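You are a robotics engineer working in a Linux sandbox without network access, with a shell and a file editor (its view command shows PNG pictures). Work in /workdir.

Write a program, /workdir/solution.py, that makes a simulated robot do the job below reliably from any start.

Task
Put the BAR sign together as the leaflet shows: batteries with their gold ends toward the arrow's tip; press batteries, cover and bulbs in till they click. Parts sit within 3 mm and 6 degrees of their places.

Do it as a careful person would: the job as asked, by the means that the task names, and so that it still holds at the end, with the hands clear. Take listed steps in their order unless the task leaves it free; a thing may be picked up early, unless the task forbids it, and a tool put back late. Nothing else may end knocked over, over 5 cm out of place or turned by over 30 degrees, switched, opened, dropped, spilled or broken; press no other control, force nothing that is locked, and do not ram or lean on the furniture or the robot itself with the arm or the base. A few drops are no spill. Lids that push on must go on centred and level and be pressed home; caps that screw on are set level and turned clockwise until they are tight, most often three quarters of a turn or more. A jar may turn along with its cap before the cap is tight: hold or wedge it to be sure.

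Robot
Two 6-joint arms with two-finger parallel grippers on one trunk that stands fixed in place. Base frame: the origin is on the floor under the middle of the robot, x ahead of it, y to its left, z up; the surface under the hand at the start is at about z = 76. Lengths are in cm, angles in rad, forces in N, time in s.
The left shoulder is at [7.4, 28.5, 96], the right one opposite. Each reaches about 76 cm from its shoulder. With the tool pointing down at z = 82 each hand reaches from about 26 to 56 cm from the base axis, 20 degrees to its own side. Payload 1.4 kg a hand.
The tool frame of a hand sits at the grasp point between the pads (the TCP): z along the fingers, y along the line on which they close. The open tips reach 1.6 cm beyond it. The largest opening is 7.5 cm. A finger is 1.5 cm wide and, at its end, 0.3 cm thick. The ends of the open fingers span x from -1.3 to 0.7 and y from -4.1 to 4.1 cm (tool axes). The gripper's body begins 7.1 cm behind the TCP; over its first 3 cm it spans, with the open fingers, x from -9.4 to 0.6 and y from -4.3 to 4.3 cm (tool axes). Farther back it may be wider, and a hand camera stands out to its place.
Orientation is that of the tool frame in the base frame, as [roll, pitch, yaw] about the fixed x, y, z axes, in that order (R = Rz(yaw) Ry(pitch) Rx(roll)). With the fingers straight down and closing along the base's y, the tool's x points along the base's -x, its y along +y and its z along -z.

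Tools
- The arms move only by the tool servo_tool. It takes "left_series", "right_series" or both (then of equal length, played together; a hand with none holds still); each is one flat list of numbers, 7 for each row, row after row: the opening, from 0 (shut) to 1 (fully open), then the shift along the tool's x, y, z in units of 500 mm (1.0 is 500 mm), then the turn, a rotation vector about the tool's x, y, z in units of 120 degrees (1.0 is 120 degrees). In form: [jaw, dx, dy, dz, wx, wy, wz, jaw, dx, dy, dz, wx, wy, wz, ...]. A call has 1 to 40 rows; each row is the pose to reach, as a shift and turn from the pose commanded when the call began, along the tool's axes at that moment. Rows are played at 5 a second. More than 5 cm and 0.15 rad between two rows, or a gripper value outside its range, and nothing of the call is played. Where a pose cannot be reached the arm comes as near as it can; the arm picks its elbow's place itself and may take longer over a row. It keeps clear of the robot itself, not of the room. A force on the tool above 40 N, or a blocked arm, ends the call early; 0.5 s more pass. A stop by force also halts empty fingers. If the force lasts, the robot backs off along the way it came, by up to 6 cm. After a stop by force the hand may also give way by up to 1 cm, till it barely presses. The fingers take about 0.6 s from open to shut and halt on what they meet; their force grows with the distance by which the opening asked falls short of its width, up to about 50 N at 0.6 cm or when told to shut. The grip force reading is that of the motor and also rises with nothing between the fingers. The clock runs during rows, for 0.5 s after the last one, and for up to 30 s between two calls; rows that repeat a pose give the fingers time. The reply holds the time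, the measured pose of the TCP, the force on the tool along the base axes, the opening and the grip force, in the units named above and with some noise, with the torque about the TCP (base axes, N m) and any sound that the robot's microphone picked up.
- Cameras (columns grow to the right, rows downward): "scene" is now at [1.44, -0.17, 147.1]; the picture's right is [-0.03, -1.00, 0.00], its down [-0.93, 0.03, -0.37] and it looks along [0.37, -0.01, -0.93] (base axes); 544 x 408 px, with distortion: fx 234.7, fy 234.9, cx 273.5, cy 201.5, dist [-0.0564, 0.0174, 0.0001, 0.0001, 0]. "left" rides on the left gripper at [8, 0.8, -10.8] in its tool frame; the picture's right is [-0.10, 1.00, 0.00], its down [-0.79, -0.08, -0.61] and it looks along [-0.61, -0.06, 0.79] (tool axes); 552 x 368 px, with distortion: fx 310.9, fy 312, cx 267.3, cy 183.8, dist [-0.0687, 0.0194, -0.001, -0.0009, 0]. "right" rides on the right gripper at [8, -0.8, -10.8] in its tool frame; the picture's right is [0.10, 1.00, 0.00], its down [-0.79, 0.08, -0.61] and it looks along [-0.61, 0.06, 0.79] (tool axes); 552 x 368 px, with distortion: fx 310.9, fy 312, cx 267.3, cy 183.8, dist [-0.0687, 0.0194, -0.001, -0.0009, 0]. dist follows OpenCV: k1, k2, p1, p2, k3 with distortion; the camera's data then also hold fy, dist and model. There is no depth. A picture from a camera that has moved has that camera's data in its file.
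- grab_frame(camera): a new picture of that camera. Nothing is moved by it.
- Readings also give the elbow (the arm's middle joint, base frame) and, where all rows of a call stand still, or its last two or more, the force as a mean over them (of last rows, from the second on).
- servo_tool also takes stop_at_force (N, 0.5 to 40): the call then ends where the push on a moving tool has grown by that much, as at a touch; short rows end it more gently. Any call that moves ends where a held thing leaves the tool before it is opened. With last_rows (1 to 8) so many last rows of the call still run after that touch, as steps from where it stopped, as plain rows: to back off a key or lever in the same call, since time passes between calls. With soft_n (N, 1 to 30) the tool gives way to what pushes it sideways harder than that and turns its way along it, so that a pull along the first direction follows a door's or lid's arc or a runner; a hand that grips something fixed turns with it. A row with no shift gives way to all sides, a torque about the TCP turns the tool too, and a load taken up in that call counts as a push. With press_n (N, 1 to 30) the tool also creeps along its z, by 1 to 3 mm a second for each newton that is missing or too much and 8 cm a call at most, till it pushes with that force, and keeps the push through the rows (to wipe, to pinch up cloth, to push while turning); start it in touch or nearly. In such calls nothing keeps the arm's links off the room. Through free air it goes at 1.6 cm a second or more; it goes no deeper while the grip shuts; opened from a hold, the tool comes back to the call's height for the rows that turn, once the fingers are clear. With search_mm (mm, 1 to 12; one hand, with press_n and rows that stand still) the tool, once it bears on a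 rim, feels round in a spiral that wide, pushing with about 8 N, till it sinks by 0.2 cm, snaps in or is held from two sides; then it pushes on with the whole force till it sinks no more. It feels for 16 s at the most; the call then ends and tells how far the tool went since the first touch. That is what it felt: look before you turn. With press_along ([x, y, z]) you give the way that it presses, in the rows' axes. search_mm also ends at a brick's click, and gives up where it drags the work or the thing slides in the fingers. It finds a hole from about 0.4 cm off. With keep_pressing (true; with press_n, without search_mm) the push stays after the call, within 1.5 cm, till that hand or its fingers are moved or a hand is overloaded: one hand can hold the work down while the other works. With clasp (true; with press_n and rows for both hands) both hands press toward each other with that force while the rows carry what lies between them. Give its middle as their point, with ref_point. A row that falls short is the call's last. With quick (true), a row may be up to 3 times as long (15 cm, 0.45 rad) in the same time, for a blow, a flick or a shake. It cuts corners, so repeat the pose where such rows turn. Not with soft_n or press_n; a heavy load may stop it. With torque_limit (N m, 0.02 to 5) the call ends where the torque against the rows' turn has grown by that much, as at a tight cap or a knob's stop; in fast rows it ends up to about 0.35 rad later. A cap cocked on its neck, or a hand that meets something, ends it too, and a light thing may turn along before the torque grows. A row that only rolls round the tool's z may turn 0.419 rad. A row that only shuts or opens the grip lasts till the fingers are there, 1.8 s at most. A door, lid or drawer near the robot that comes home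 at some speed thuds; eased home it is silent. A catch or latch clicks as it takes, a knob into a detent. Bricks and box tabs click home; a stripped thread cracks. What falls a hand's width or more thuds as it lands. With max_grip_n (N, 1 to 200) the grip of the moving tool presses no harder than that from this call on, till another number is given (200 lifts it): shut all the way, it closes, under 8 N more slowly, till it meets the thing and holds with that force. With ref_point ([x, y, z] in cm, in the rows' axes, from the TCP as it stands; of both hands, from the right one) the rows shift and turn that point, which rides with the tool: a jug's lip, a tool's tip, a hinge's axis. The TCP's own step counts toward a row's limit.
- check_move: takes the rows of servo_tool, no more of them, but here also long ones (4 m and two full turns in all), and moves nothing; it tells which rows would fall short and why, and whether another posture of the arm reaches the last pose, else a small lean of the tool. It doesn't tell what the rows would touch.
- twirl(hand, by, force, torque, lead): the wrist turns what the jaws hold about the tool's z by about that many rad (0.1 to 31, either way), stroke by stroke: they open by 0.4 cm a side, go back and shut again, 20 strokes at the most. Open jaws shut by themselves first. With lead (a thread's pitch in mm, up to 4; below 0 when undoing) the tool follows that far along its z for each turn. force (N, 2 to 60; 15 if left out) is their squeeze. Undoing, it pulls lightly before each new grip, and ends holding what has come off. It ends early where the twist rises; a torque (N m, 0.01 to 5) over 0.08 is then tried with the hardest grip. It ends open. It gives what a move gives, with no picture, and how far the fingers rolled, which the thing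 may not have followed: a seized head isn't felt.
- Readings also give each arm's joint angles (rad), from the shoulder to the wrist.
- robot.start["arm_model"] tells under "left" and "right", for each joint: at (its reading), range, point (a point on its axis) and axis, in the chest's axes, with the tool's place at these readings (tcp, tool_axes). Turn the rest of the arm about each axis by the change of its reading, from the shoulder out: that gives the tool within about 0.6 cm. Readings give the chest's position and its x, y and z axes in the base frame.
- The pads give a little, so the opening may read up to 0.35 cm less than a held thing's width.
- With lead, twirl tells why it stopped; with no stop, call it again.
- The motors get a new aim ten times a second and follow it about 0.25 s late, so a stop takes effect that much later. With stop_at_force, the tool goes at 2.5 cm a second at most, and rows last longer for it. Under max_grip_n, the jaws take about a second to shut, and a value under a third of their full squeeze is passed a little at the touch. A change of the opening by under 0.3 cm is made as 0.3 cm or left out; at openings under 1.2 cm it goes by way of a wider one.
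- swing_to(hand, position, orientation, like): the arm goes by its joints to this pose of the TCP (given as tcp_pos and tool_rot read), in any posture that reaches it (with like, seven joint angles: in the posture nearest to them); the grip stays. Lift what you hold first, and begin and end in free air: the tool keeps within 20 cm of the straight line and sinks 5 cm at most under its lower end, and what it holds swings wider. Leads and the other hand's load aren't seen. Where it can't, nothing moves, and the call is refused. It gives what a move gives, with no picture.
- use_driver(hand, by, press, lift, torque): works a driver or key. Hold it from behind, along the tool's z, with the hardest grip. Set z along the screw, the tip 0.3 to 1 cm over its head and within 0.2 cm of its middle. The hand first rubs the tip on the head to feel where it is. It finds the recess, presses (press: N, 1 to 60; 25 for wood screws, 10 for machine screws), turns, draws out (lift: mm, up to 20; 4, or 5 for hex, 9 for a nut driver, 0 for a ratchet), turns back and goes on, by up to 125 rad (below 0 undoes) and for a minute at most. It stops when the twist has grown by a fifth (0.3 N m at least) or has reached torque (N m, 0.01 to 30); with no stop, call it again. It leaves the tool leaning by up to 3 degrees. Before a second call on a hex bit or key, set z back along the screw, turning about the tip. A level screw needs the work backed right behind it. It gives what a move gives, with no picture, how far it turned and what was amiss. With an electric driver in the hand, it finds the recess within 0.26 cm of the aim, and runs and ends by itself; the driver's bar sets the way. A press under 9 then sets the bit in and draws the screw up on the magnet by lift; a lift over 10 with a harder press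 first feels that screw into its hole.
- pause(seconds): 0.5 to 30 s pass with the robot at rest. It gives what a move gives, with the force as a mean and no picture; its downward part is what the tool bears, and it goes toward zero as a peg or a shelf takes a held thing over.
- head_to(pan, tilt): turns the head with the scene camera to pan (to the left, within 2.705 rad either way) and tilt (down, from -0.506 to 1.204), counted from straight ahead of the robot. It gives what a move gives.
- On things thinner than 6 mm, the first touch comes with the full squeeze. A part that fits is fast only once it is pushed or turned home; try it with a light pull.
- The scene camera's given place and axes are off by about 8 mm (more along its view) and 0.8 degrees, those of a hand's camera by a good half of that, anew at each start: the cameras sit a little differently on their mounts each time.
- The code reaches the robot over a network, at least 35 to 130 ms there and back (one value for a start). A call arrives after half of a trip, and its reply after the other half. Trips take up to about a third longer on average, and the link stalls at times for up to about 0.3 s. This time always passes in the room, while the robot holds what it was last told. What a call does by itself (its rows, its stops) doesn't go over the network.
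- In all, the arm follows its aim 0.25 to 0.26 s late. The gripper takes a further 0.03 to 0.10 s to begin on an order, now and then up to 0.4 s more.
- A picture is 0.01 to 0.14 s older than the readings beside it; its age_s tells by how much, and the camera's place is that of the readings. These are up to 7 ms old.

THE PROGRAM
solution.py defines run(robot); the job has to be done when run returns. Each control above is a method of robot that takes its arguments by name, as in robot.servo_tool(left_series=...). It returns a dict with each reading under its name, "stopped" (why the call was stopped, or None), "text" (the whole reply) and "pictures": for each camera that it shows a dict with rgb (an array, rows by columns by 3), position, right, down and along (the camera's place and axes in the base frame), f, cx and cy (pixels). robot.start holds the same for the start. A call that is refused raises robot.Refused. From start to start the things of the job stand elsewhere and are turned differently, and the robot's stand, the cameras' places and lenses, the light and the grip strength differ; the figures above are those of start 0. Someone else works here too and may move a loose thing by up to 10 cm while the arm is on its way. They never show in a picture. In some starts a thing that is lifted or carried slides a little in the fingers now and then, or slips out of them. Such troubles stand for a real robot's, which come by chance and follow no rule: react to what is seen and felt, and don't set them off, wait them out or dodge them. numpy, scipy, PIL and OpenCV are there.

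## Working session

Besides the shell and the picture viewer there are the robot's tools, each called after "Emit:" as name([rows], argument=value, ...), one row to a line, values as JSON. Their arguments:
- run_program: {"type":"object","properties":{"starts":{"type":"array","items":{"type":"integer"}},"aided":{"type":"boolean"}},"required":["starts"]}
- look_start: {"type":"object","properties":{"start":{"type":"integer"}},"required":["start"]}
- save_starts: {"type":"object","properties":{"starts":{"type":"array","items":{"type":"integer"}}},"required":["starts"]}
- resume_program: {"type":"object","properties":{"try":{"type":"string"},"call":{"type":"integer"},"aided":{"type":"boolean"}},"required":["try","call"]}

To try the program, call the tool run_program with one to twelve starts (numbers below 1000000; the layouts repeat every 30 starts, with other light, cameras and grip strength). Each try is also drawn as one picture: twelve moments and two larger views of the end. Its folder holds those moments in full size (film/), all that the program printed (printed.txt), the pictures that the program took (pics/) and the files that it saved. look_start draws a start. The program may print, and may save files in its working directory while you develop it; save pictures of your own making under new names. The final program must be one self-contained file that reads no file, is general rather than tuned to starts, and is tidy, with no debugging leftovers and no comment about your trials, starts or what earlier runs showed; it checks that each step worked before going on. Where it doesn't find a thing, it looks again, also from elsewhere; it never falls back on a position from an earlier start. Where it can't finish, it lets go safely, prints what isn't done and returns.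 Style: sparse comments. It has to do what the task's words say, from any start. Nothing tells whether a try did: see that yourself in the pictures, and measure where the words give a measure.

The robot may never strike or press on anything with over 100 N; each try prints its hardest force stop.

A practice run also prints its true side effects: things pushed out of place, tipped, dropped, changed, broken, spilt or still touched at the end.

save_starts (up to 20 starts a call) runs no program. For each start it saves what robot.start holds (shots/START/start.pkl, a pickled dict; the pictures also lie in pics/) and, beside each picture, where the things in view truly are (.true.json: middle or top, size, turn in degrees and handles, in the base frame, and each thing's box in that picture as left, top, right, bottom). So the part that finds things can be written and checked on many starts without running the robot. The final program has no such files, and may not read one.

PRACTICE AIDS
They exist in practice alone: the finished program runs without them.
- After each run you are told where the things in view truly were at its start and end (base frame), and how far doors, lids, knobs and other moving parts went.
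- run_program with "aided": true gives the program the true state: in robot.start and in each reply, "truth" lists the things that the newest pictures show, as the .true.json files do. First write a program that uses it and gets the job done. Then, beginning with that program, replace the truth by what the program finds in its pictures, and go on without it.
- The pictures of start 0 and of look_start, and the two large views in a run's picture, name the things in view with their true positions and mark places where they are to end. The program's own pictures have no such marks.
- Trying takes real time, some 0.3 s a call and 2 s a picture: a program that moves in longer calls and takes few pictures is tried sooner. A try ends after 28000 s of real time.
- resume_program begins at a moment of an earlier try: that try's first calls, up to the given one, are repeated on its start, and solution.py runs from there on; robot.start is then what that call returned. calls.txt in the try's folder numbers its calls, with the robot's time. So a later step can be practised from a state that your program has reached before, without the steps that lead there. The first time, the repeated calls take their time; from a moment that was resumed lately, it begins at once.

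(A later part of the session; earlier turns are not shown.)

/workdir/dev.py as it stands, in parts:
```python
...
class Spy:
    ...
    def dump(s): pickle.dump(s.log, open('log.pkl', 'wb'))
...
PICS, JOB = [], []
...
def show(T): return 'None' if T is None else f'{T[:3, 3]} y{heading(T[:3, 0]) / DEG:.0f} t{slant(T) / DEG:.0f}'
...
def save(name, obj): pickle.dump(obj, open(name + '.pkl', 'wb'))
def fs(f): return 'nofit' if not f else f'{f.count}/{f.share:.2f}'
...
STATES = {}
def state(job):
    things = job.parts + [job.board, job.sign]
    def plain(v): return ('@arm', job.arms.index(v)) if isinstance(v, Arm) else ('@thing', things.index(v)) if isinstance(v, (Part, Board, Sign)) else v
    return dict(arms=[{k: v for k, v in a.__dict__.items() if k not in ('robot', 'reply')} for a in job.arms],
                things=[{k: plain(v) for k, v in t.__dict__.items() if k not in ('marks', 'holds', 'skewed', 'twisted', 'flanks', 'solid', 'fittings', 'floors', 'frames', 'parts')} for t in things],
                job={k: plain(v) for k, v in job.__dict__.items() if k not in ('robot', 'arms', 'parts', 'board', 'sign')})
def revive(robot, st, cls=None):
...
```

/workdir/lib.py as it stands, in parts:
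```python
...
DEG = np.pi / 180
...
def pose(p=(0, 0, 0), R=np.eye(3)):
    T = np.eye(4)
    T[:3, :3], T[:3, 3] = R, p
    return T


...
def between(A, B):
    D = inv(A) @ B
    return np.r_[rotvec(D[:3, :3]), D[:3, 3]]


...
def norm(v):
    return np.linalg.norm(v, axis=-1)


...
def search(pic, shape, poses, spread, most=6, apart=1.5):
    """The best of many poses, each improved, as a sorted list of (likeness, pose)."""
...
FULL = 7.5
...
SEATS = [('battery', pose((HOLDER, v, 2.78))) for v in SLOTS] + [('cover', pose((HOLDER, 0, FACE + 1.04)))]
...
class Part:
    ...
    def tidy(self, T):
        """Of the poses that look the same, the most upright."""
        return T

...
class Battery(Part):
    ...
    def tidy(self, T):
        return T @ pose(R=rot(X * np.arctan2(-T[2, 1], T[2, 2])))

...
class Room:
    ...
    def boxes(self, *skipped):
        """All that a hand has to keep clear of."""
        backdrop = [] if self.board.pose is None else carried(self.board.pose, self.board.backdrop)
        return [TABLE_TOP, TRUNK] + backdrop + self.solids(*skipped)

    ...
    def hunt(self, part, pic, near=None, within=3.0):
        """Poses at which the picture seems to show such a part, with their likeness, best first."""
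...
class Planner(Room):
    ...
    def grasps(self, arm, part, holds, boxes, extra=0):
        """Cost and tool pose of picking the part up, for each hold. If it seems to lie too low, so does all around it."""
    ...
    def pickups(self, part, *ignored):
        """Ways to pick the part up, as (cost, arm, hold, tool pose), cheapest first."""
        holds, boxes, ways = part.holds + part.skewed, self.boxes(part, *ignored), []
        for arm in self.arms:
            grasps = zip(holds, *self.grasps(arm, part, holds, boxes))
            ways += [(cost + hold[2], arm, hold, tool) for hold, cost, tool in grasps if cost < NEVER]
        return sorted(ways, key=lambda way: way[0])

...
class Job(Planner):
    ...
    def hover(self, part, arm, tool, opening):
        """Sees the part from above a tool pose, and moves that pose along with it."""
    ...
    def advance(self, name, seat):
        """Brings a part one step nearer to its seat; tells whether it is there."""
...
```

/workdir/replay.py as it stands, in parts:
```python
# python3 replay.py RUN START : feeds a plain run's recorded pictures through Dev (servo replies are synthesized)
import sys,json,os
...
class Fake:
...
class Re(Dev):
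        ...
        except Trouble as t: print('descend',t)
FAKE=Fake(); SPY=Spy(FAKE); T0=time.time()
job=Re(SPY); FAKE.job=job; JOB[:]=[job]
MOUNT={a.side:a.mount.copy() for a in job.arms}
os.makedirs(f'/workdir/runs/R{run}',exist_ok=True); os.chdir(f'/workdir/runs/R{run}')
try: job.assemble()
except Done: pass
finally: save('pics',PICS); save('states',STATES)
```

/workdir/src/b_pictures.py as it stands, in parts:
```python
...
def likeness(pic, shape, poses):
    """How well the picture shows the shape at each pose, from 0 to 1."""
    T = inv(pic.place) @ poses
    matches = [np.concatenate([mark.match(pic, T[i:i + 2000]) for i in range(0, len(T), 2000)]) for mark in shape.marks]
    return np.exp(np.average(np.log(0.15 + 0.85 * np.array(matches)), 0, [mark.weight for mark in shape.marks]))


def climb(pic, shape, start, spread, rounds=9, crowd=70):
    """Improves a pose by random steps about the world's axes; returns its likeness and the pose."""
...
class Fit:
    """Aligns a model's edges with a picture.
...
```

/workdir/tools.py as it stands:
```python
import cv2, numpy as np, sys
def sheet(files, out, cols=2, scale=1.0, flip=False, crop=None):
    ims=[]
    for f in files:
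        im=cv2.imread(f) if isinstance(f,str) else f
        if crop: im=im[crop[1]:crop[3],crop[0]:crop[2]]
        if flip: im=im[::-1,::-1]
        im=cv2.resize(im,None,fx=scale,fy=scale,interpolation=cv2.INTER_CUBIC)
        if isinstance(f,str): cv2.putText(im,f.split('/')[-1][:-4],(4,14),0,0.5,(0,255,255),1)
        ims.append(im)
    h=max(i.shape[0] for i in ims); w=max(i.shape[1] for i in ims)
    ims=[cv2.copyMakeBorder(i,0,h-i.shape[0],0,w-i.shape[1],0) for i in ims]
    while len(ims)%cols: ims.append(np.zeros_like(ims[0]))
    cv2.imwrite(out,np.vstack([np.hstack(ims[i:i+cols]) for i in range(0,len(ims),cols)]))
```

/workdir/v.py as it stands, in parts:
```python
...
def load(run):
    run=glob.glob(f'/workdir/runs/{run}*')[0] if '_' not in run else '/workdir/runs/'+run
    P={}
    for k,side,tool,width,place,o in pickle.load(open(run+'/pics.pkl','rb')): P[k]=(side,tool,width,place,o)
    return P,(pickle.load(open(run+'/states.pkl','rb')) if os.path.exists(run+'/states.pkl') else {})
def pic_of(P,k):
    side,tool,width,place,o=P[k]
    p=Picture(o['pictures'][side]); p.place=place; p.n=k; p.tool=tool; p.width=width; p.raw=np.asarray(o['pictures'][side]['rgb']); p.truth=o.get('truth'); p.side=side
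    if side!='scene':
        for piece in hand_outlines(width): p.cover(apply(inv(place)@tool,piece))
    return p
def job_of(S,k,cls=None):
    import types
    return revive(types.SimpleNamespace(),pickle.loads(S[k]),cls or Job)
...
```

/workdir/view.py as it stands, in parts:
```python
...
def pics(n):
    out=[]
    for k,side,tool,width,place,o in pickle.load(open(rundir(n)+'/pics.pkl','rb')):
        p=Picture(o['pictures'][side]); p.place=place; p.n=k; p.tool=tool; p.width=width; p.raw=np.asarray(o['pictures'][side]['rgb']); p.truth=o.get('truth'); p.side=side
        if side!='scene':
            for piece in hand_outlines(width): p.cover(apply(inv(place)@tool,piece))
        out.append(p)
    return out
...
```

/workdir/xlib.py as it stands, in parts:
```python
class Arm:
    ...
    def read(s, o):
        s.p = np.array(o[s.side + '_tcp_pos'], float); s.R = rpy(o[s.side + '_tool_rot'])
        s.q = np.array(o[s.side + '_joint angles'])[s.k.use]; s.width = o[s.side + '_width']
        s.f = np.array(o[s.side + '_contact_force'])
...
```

View /workdir/v/a.png

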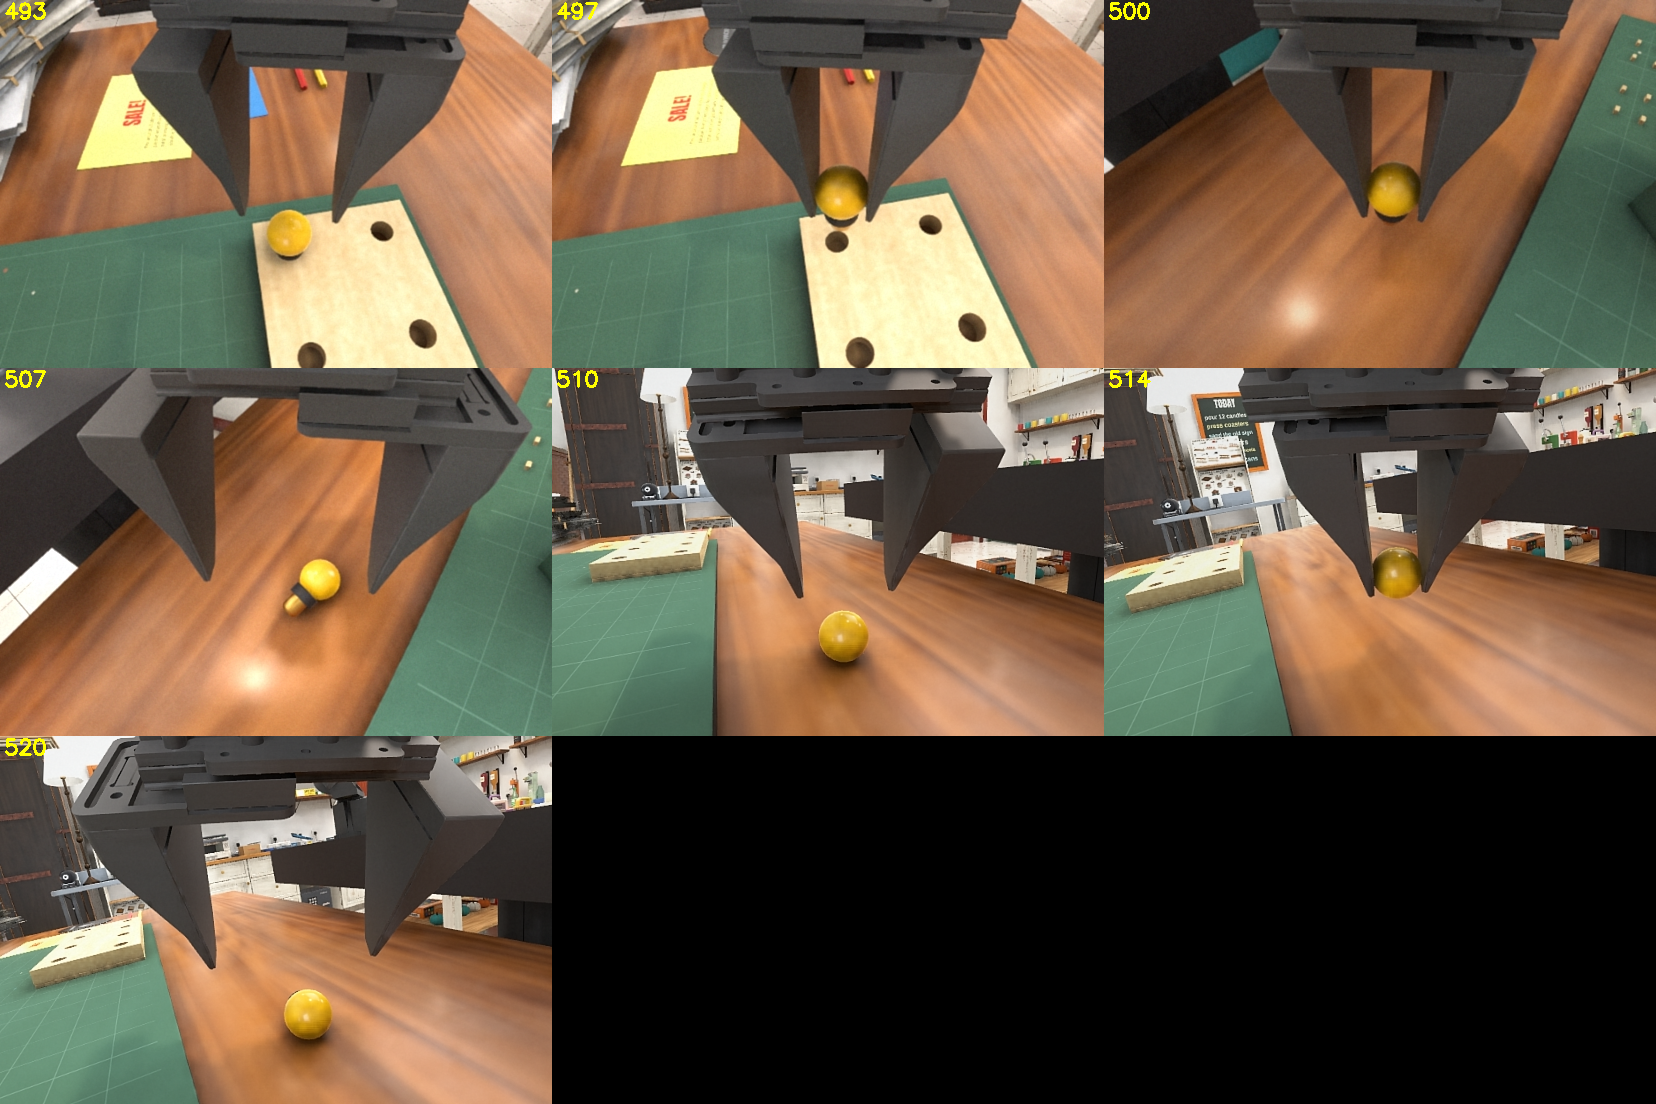

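```bash
cd /workdir && python3 - <<'E'
s=open('replay.py').read()
head=s[:s.index('FAKE=Fake()')]
tail='''
FAKE=Fake(); SPY=Spy(FAKE); T0=time.time()
st=pickle.load(open(f'/workdir/runs/R{run}/states.pkl','rb'))
job=revive(SPY,pickle.loads(st[305]),Re); FAKE.job=job; JOB[:]=[job]
base=Re(Spy(Fake())); MOUNT={a.side:a.mount.copy() for a in base.arms}
job.arm=job.part=job.grip=None
todo=[s for s in SEATS if 'bulb' in s[0]]
for p in job.parts[6:]: p.seat=None
last=None
for p in job.parts[6:]:
    if p.colour=='yellow' and p.pose is not None and abs(p.pose[1,3]+21.5)<2 and p.pose[0,3]<47: last=p
print(show(last.pose))
rest=[p for p in job.parts[6:] if p is not last]
for name,seat in todo[:-1]:
    p=next(p for p in rest if p.name==name); rest.remove(p); p.seat=seat; p.pose=job.sign.pose@seat
FAKE.i=[int(os.path.basename(f)[:3]) for f in files].index(491)
os.makedirs(f'/workdir/runs/Q{run}',exist_ok=True); os.chdir(f'/workdir/runs/Q{run}')
try:
    for _ in range(2): job.advance(*todo[-1])
except (Done,Trouble) as e: print('ended',repr(e))
finally:
    STATES['end']=pickle.dumps(state(job)); save('pics',PICS); save('states',STATES)
print(job.grip, show(job.part.pose) if job.part else '')
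'''
open('replay59.py','w').write(head+tail)
E
python3 replay59.py 056_start59 59 2>&1 | cut -c1-200
```

```text
[ 45.78 -21.6   80.77] y-90 t0
0 ADVANCE yellow bulb [-8.5 -5. ] t 0 real 1
   pic 491 differs [ -2.22 -18.49   0.37] [ 4.9  0.2 23.4]
491  spot yellow bulb nofit  
   pic 493 differs [ -2.48 -19.32  11.25] [ 11.3   4.8 116.4]
493  spot yellow bulb nofit  
MISMATCH scene /workdir/runs/056_start59/pics/497_right.json
ended Done()
None 
```

```bash
cd /workdir && python3 - <<'E'
import json
for k in ('491_right','493_right','497_right','500_right'):
    d=json.load(open(f'/workdir/runs/056_start59/pics/{k}.json')); print(k,{a:d[a] for a in ('position','along','right')})
E
sed -i 's/abs(p.pose\[1,3\]+21.5)<2 and p.pose\[0,3\]<47/abs(p.pose[1,3]+39.5)<2 and p.pose[0,3]>48/' replay59.py; python3 replay59.py 056_start59 59 2>&1 | cut -c1-200
```

```text
491_right {'position': [38.09, -38.01, 99.69], 'along': [0.7513, -0.106, -0.6513], 'right': [0.128, 0.9917, -0.0136]}
493_right {'position': [50.75, -31.87, 95.82], 'along': [-0.0813, -0.6119, -0.7868], 'right': [0.9832, -0.1785, 0.0373]}
497_right {'position': [50.66, -31.7, 95.53], 'along': [-0.0881, -0.6045, -0.7917], 'right': [0.9814, -0.1887, 0.0348]}
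500_right {'position': [38.07, -7.72, 92.04], 'along': [-0.3149, 0.5127, -0.7987], 'right': [-0.8243, -0.5649, -0.0376]}
[ 51.73 -39.55  80.77] y-90 t0
0 ADVANCE yellow bulb [-8.5 -5. ] t 0 real 1
491  spot yellow bulb 51/0.98 [ 51.68 -39.71  80.73] y-75 t1 
491  plan yellow bulb 7.3 right tilt 0 span 2.5 direct False
493  spot yellow bulb 42/0.84 [ 51.64 -39.54  80.68] y-102 t1 
494   landed [-0.  0. -0.]
497   held 34/0.79 d[ 0.06 -0.01 -0.17] [-0.3 -1.9  0. ] w2.45 at [-0.14 -0.01  0.43]
497  set down 
   pic 500 differs [-3.62 -1.78  0.1 ] [ 0.1 -0.5  0.3]
500   held 33/0.80 d[-0.11  0.01 -0.1 ] [-0.9 -2.  -0. ] w2.45 at [-0.24  0.    0.33]
   pic 507 differs [-3.39 -1.84 -0.39] [-11.2   0.2  -0.5]
507  spot yellow bulb nofit  
507  spot yellow bulb 61/0.85 [35.61  0.64 77.07] y75 t77 
507 ADVANCE yellow bulb [-8.5 -5. ] t 0 real 4
507  plan yellow bulb 9.6 left tilt 42 span 2.5 direct True
510  spot yellow bulb 57/0.84 [35.83  0.68 77.61] y-125 t76 
   pic 514 differs [ 0.48 -0.15 -0.24] [ 0.4  0.5 -0.7]
514  spot yellow bulb nofit  
ended Trouble('the yellow bulb is not where it was')
None 
```

```bash
cd /workdir && python3 - <<'E'
s=open('replay59.py').read()
s=s.replace("FAKE=Fake();","""def _approach(s,part,arm,hold,tool):
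    aimed, moved = tool, s.hover(part, arm, tool, min(hold[1] + part.room, FULL))
    swerves = [norm(between(moved, part.pose @ twin @ hold[0])[:3]) for twin in part.twins]
    (cost,), (tool,) = s.grasps(arm, part, [hold], s.boxes(part), swerves)
    print('hold tilt',np.arccos(-hold[0][2,2])/DEG,'cost',cost)
    if cost > 12:
        ways = [way for way in s.pickups(part) if way[1] is arm]
        _, _, hold, tool = min(ways, key=lambda way: way[0] + 3 * norm(between(moved, way[3]) * (6, 6, 6, 1, 1, 1)))
    print('hold tilt',np.arccos(-hold[0][2,2])/DEG,'move',norm(between(aimed, tool) * (6, 6, 6, 1, 1, 1)))
    return hold,tool
if os.environ.get('ONE'): Re.approach=_approach
FAKE=Fake();""")
open('replay59.py','w').write(s)
E
ONE=1 python3 replay59.py 056_start59 59 2>&1 | cut -c1-200 | tail -18
python3 - <<'E'
import glob,re,collections
n=collections.Counter(); bad=[]
for f in sorted(glob.glob('/workdir/runs/0[3-5]*/out.txt')):
    L=open(f).read().splitlines(); part=None; pend=False; tilt=None; helds=[]
    for i,l in enumerate(L):
        m=re.search(r'plan (\w+) bulb \S+ (\w+) tilt (\d+)',l)
        if m: part='bulb'; tilt=int(m[3]); helds=[]
        elif ' plan ' in l: part=None
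        if ' held ' in l: helds.append(l)
        if 'set down' in l and part: pend=True
        elif pend and ' spot ' in l:
            pend=False; m=re.search(r'T\[.*\] y\S+ t(\S+)',l); t=float(m[1]) if m else None
            n[(tilt//10*10, None if t is None else t>20)]+=1
            if t and t>20: bad.append((f,l,helds))
print(sorted(n.items(),key=str))
for b in bad: print(b[0],b[1]); print('\n'.join(b[2]))
E
```

```text
497  set down 
   pic 500 differs [-3.62 -1.78  0.1 ] [ 0.1 -0.5  0.3]
500   held 33/0.80 d[-0.11  0.01 -0.1 ] [-0.9 -2.  -0. ] w2.45 at [-0.24  0.    0.33]
   pic 507 differs [-3.39 -1.84 -0.39] [-11.2   0.2  -0.5]
507  spot yellow bulb nofit  
507  spot yellow bulb 61/0.85 [35.61  0.64 77.07] y75 t77 
507 ADVANCE yellow bulb [-8.5 -5. ] t 0 real 5
507  plan yellow bulb 9.6 left tilt 42 span 2.5 direct True
510  spot yellow bulb 57/0.84 [35.83  0.68 77.61] y-125 t76 
hold tilt 35.0 cost 15.497711052311338
hold tilt 115.0 move 1.0400976477718804
511   landed [-0.  0. -0.]
514   held 29/0.60 d[-0.25 -0.01 -0.02] [-4.6  1.  -9.2] w2.45 at [-0.25 -0.01  0.98]
514  set down 
   pic 520 differs [  9.27  10.25 -13.59] [22.5  1.5 45.8]
520   held nofit d[0. 0. 0.] [0. 0. 0.] w2.45 at [-0.25 -0.01  0.98]
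ended Done()
None 
[((0, False), 120), ((0, True), 3), ((10, False), 77), ((20, False), 5), ((30, False), 2), ((40, False), 3), ((40, True), 1)]
/workdir/runs/032_start30/out.txt 252  spot white bulb 51/0.71 [ 33.12 -16.59  77.5 ] y117 t75 T[34.1, -16.7, 77.1] y80 t78
243   held 39/0.91 d[0.1  0.   0.01] [ 0.  -1.6 -0. ] w2.35 at [-0.15  0.    0.63]
246   held 29/0.85 d[-0.02  0.01  0.  ] [-0.2 -9.4 -0.1] w2.36 at [-0.18  0.01  0.63]
/workdir/runs/033_start30/out.txt 361  spot white bulb 26/0.87 [33.62  8.1  77.54] y-113 t76 T[34.5, 9.0, 77.1] y-101 t77
353   held 25/0.62 d[-0.01 -0.02 -0.1 ] [0.2 1.8 1.2] w2.24 at [-0.07 -0.02  0.95]
355   held 13/0.59 d[-0.02  0.01 -0.06] [-2.7 22.1  5.5] w2.24 at [-0.09 -0.01  0.89]
/workdir/runs/048_start73/out.txt 242  spot white bulb 61/0.85 [ 34.33 -14.57  77.55] y116 t77 T[34.6, -16.0, 77.1] y85 t77
233   held 30/0.81 d[ 0.06  0.01 -0.07] [ 0.1 -5.2  0. ] w2.38 at [-0.21  0.01  0.5 ]
236   held 23/0.96 d[-0.03 -0.01 -0.04] [ -0.  -10.3  -0. ] w2.38 at [-0.24  0.    0.46]
/workdir/runs/048_start76/out.txt 376  spot yellow bulb 56/0.78 [ 36.88 -12.54  77.43] y-45 t77 T[35.5, -13.2, 77.1] y-98 t77
368   held 32/0.80 d[ 0.13  0.03 -0.07] [ 0.4 -1.5 -0. ] w2.36 at [-0.17  0.03  0.52]
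370   held 24/0.96 d[ 0.02 -0.   -0.01] [  2.7 -10.   -0. ] w2.36 at [-0.16  0.02  0.52]
```

```bash
cd /workdir && python3 - <<'E'
import cv2,numpy as np
ims=[]
for k in ('493_right','497_right','500_right','514_left'):
    im=cv2.imread(f'runs/056_start59/pics/{k}.png')[::-1,::-1]
    ims.append(cv2.resize(im[140:280,225:355],None,fx=3.2,fy=3.2,interpolation=cv2.INTER_CUBIC))
cv2.imwrite('v/a.png',np.hstack(ims))
E
```

```text
(no output)
```

View /workdir/v/a.png

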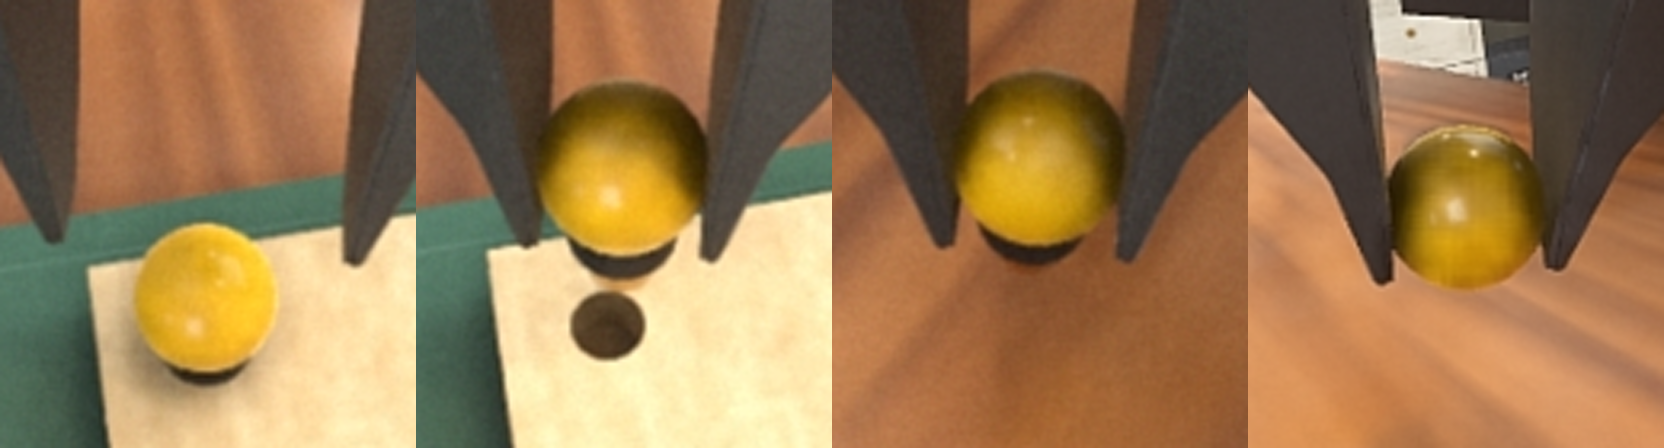

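```bash
cd /workdir && cat v.py | head -60; python3 - <<'E'
import pickle
P=pickle.load(open('runs/048_start73/pics.pkl','rb'))
for p in P:
    if p[0]==236:
        for t in p[5]['truth']:
            if 'bulb' in t['name']: print(t)
E
```

```text
# usage: python3 v.py run call[:what[:half]] ...   (draws the state's model edges over the picture, as known at the NEXT picture)
import sys
exec(open('/workdir/lib.py').read()); exec(open('/workdir/dev.py').read())
from tools import sheet
def load(run):
    run=glob.glob(f'/workdir/runs/{run}*')[0] if '_' not in run else '/workdir/runs/'+run
    P={}
    for k,side,tool,width,place,o in pickle.load(open(run+'/pics.pkl','rb')): P[k]=(side,tool,width,place,o)
    return P,(pickle.load(open(run+'/states.pkl','rb')) if os.path.exists(run+'/states.pkl') else {})
def pic_of(P,k):
    side,tool,width,place,o=P[k]
    p=Picture(o['pictures'][side]); p.place=place; p.n=k; p.tool=tool; p.width=width; p.raw=np.asarray(o['pictures'][side]['rgb']); p.truth=o.get('truth'); p.side=side
    if side!='scene':
        for piece in hand_outlines(width): p.cover(apply(inv(place)@tool,piece))
    return p
def job_of(S,k,cls=None):
    import types
    return revive(types.SimpleNamespace(),pickle.loads(S[k]),cls or Job)
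def zoom(p,c,half=70,size=500,dots=(),gamma=1.0,label=''):
    c=p.pixels(np.array(c,float)) if len(c)==3 else np.array(c,float)
    k=size/(2*half)*(1 if p.side=='scene' else -1)
    M=np.array([[k,0,size/2-k*c[0]],[0,k,size/2-k*c[1]]])
    im=cv2.warpAffine((255*(p.raw[...,::-1]/255.)**gamma).astype(np.uint8),M,(size,size),flags=cv2.INTER_CUBIC)
    for D,col in dots:
        D=np.array(D,float)
        if not len(D): continue
        for u in (p.pixels(D) if D.shape[1]==3 else D)@M[:,:2].T+M[:,2]:
            if np.abs(u).max()<5000: cv2.circle(im,tuple(int(a) for a in np.round(u*4)),5,col,-1,cv2.LINE_AA,2)
    cv2.putText(im,f'{p.n} {label}',(4,16),0,.6,(0,255,255),1)
    return im
def edgedots(p,thing,T): return apply(T,np.vstack([e[1] for e in thing.edges((inv(T)@p.place)[:3,3])]))
def whole(p,gamma=1.0):
    im=(255*(p.raw[...,::-1]/255.)**gamma).astype(np.uint8)
    im=np.ascontiguousarray(im if p.side=='scene' else im[::-1,::-1]); cv2.putText(im,f'{p.n}',(4,16),0,.6,(0,255,255),1); return im
if __name__=='__main__':
    P,S=load(sys.argv[1]); ims=[whole(pic_of(P,int(k)),.8) for k in sys.argv[2:]]
    ims=[cv2.resize(i,(552,368)) for i in ims]
    while len(ims)%3 and len(ims)>3: ims.append(ims[0]*0)
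    cv2.imwrite('v/a.png',np.vstack([np.hstack(ims[i:i+3]) for i in range(0,len(ims),3)]))
{'name': 'yellow globe bulb', 'centre': [43.9, -21.5, 79.9], 'size': [2.5, 2.5, 4.1], 'yaw': -90.0, 'tilt': 0, 'foot_top_z': [77.9, 82.0]}
{'name': 'yellow globe bulb', 'centre': [49.7, -21.5, 79.9], 'size': [2.5, 2.5, 4.1], 'yaw': -90.0, 'tilt': 0, 'foot_top_z': [77.9, 82.0]}
{'name': 'white globe bulb', 'centre': [34.9, -16.9, 79.7], 'size': [2.5, 2.5, 4.1], 'yaw': 106.0, 'tilt': 4, 'foot_top_z': [77.5, 81.8]}
{'name': 'white globe bulb', 'centre': [49.7, -33.5, 79.9], 'size': [2.5, 2.5, 4.1], 'yaw': -90.0, 'tilt': 0, 'foot_top_z': [77.9, 82.0]}
{'name': 'yellow globe bulb', 'centre': [49.7, -27.5, 79.9], 'size': [2.5, 2.5, 4.1], 'yaw': -90.0, 'tilt': 0, 'foot_top_z': [77.9, 82.0]}
{'name': 'yellow globe bulb', 'centre': [49.7, -39.5, 79.9], 'size': [2.5, 2.5, 4.1], 'yaw': -90.0, 'tilt': 0, 'foot_top_z': [77.9, 82.0]}
{'name': 'white globe bulb', 'centre': [43.9, -39.5, 79.9], 'size': [2.5, 2.5, 4.1], 'yaw': -90.0, 'tilt': 0, 'foot_top_z': [77.9, 82.0]}
{'name': 'yellow globe bulb', 'centre': [43.9, -27.5, 79.9], 'size': [2.5, 2.5, 4.1], 'yaw': -90.0, 'tilt': 0, 'foot_top_z': [77.9, 82.0]}
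```

```bash
cd /workdir && cat > t80.py <<'E'
# bulb hand-overs: estimate at the two held pictures vs true tilt, and true tilt after release
from v import *
import re
out=[]
for f in sorted(glob.glob('/workdir/runs/0[3-5]*/out.txt')):
    L=open(f).read().splitlines(); run=f.split('/')[-2]; part=None; pend=False; P=None
    for i,l in enumerate(L):
        m=re.search(r'plan (\w+) bulb \S+ (\w+) tilt (\d+)',l)
        if m: part=m[1]; tilt=int(m[3]); helds=[]
        elif ' plan ' in l: part=None
        if ' held ' in l and part and ' obs ' not in l: helds.append(l)
        if 'set down' in l and part: pend=True
        elif pend and ' spot ' in l:
            pend=False; m=re.search(r'T\[.*\] y\S+ t(\S+)',l)
            if not m or len(helds)!=2: continue
            if P is None: P,S=load(run)
            tt=[]
            for h in helds:
                k=int(h.split()[0]); tool=P[k][1]
                T=[t for t in P[k][4].get('truth') or [] if 'bulb' in t['name']]
                t=min(T,key=lambda t:norm(np.array(t['centre'])-tool[:3,3]-(-1.5,0,-1))) if T else None
                tt.append(t and t['tilt'])
            d=[[float(x) for x in re.findall(r'-?\d+\.?\d*',h[h.index('d['):h.index(' w')])] for h in helds]
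            out.append((run,int(helds[1].split()[0]),part,tilt,d[0][4],d[1][4],d[1][0],d[1][2],tt,float(m[1])))
pickle.dump(out,open('ho.pkl','wb'))
for o in out:
    if abs(o[5])>2.5 or (o[8][1] or 0)>3 or o[9]>1: print(o)
print(len(out))
E
python3 t80.py
```

```text
('032_start30', 246, 'white', 0, -1.6, -9.4, -0.02, 0.0, [1, 5], 78.0)
('032_start45', 417, 'white', 0, 6.6, -9.4, -0.01, -0.05, [0, 8], 0.0)
('032_start47', 245, 'white', 0, 3.6, -4.1, 0.1, -0.16, [5, 14], 0.0)
('033_start30', 355, 'white', 41, 1.8, 22.1, -0.02, -0.06, [78, 75], 77.0)
('035_start62', 296, 'white', 0, 0.3, -1.0, 0.0, -0.07, [0, 9], 0.0)
('048_start63', 498, 'yellow', 10, -0.8, 2.5, 0.02, 0.04, [0, 6], 0.0)
('048_start67', 268, 'white', 0, -2.7, -1.1, -0.05, -0.03, [0, 4], 0.0)
('048_start71', 237, 'white', 0, -0.1, -3.1, -0.06, 0.0, [1, 4], 0.0)
('048_start71', 321, 'white', 10, -1.2, -0.1, 0.0, -0.07, [7, 4], 0.0)
('048_start71', 468, 'yellow', 10, -1.1, 0.0, -0.03, -0.02, [7, 5], 0.0)
('048_start73', 236, 'white', 0, -5.2, -10.3, -0.03, -0.04, [0, 4], 77.0)
('048_start73', 260, 'white', 27, 2.9, 10.6, 0.03, -0.01, [78, 2], 0.0)
('048_start76', 370, 'yellow', 0, -1.5, -10.0, 0.02, -0.01, [0, 1], 77.0)
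('048_start94', 413, 'yellow', 0, 0.1, 9.9, -0.02, -0.06, [3, 2], 0.0)
211
```

```bash
cd /workdir && grep -n "arccos\|arcsin\|np.sqrt\|np.log" src/*.py | cut -c1-190; cat ed.py; sed -n '/^class Fit/,/^# ----/p' src/b_pictures.py; cat > t81.py <<'E'
from v import *
P,S=load('Q056_start59')
job=job_of(S,510); pic=pic_of(P,510); part=[p for p in job.loose][0]; near=part.pose; print(show(near),part.sure)
screens=job.screens(part)
guesses=[near,climb(pic, part, near, (0, 0, 0, 0.4, 0.4, 0.3))[1]]+[g for _,g in job.hunt(part,pic,near,1.5)]
for g in guesses:
    f=Fit(pic,g,part.edges,part.spread,[7,5,3,2,2],screens); m=likeness(pic,part,f.pose[None])[0]
    print(show(part.tidy(f.pose)),fs(f),round(f.score,1),round(150*m,1),round(f.score+150*m,1))
E
python3 t81.py
```

```text
src/a_geometry.py:78:    return np.arccos(np.clip(T[2, 2], -1, 1))
src/b_pictures.py:68:    r, g, b = np.moveaxis(np.log(rgb + 10), -1, 0)
src/b_pictures.py:117:        agree = (a * b * free).sum(1) / np.sqrt(((a * a + 25) * free).sum(1) * (b * b * free).sum(1) + 1e-9)
src/b_pictures.py:126:    return np.exp(np.average(np.log(0.15 + 0.85 * np.array(matches)), 0, [mark.weight for mark in shape.marks]))
src/b_pictures.py:205:        out = lean * up + s * np.sqrt(1 - lean ** 2) * np.cross(axis, up)
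src/b_pictures.py:217:    return [arc(kind, view * radius * ratio, view, middle, radius * np.sqrt(1 - ratio ** 2), 3.06, 44)]
src/d_kit.py:194:        return pose(T[:3, 3], rot(unit(np.cross(old, new)) * np.arccos(np.clip(old @ new, -1, 1))) @ before[:3, :3])
src/d_kit.py:354:        out = np.array([rot(Z * 2.4 * i) @ rot(Y * np.arccos(1 - (i + 0.5) / 40)) @ Z for i in range(80)])
src/e_arm.py:22:        self.limits[2, 0] = self.zero[2] - np.arccos(upper @ fore)
src/g_plan.py:69:        return cost[0] + (np.arccos(-tools[0, :, 2, 2]) / (28 * DEG)) ** 4, tools[0]
def sub(f,a,b):
    f=f if '/' in f or f.endswith('.py') else __import__('glob').glob(f'/workdir/src/{f}_*.py')[0]
    s=open(f).read(); assert s.count(a)==1,(f,a,s.count(a)); open(f,'w').write(s.replace(a,b))
def cut(f,a,b,new):
    f=f if '/' in f or f.endswith('.py') else __import__('glob').glob(f'/workdir/src/{f}_*.py')[0]
    s=open(f).read(); assert s.count(a)==1,(f,a,s.count(a)); i=s.index(a); j=s.index(b,i+1) if b else len(s); open(f,'w').write(s[:i]+new+s[j:])
class Fit:
    """Aligns a model's edges with a picture.

    guess is the model's pose in the world, edges a function of the eye in the model's frame, and
    spread tells how far the guess may be off, as a motion of the frame pivot (given in the world).
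    Edges can be hidden by boxes in the world and by own ones, given in the model's frame.
    A seventh unknown is the number of pixels by which blur and glare swell a coloured outline.
    """

    def __init__(self, pic, guess, edges, spread, reaches, boxes=(), pivot=None, start=None, own=()):
        pivot = pose(guess[:3, 3]) if pivot is None else pivot
        before, after = inv(pic.place) @ pivot, inv(pivot) @ guess
        prior = np.diag(1 / np.square([*spread, SWELL]))
        d = np.zeros(7) if start is None else np.r_[between(pivot, start @ inv(after)), 0]
        info, self.count, self.share, self.score = np.zeros((7, 7)), 0, 0.0, 0.0
        for reach in reaches:
            T = before @ motion(d[:6]) @ after
            screens = carried(inv(pic.place @ T), boxes)
            P, uv, normal, outline, seen = find_edges(pic, T, edges(inv(T)[:3, 3]), reach, screens, own)
            if len(P) < 6:
                self.count, self.share = 0, 0.0
                break

            def miss(d):
                return ((pic.project(apply(before @ motion(d[:6]) @ after, P)) - uv) * normal).sum(1) + d[6] * outline

            noise = max(0.35, reach / 5)
            for _ in range(4):
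                r = miss(d)
                J = np.array([miss(d + e) - r for e in np.eye(7) * 1e-5]).T / 1e-5
                weighted = J.T / (noise ** 2 + r ** 2) / 3
                info = weighted @ J
                d = d - np.linalg.solve(info + prior, weighted @ r + prior @ d)
            self.count = int((np.abs(miss(d)) < 0.8).sum())
            self.share, self.score = self.count / seen, 2 * self.count - seen - d @ prior @ d
        self.pose = pivot @ motion(d[:6]) @ after
        self.info = info[:6, :6] - np.outer(info[6, :6], info[6, :6]) / (info + prior)[6, 6]


def best_fit(fits, least, count, enough=2):
    """The best of the fits that match a share and a count of their edge points. A share of enough ends the trying."""
    good = []
    for fit in fits:
        if fit.count >= count and fit.share > least:
            good.append(fit)
            if fit.share > enough:
                break
    return max(good, key=lambda fit: fit.score, default=None)


[35.61  0.64 77.07] y75 t77 True
[35.82  0.64 77.59] y75 t77 42/0.95 34.4 111.8 146.2
[35.84  0.68 77.61] y75 t77 43/0.98 40.2 111.8 152.0
[35.93  0.94 77.74] y-115 t75 50/0.74 30.3 117.7 147.9
[35.79  0.55 77.54] y-61 t76 51/0.71 26.5 125.4 151.9
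[35.77  0.5  77.52] y-177 t76 48/0.67 18.5 122.9 141.3
[35.83  0.68 77.61] y-124 t76 57/0.84 43.4 117.2 160.6
[35.81  0.61 77.58] y-6 t76 49/0.68 23.0 116.6 139.6
[35.8   0.58 77.56] y58 t76 44/1.00 40.2 114.4 154.5
[35.82  0.63 77.58] y128 t75 49/0.70 25.0 116.8 141.8
[36.1   1.42 77.99] y0 t0 47/0.65 8.7 116.2 124.8
```

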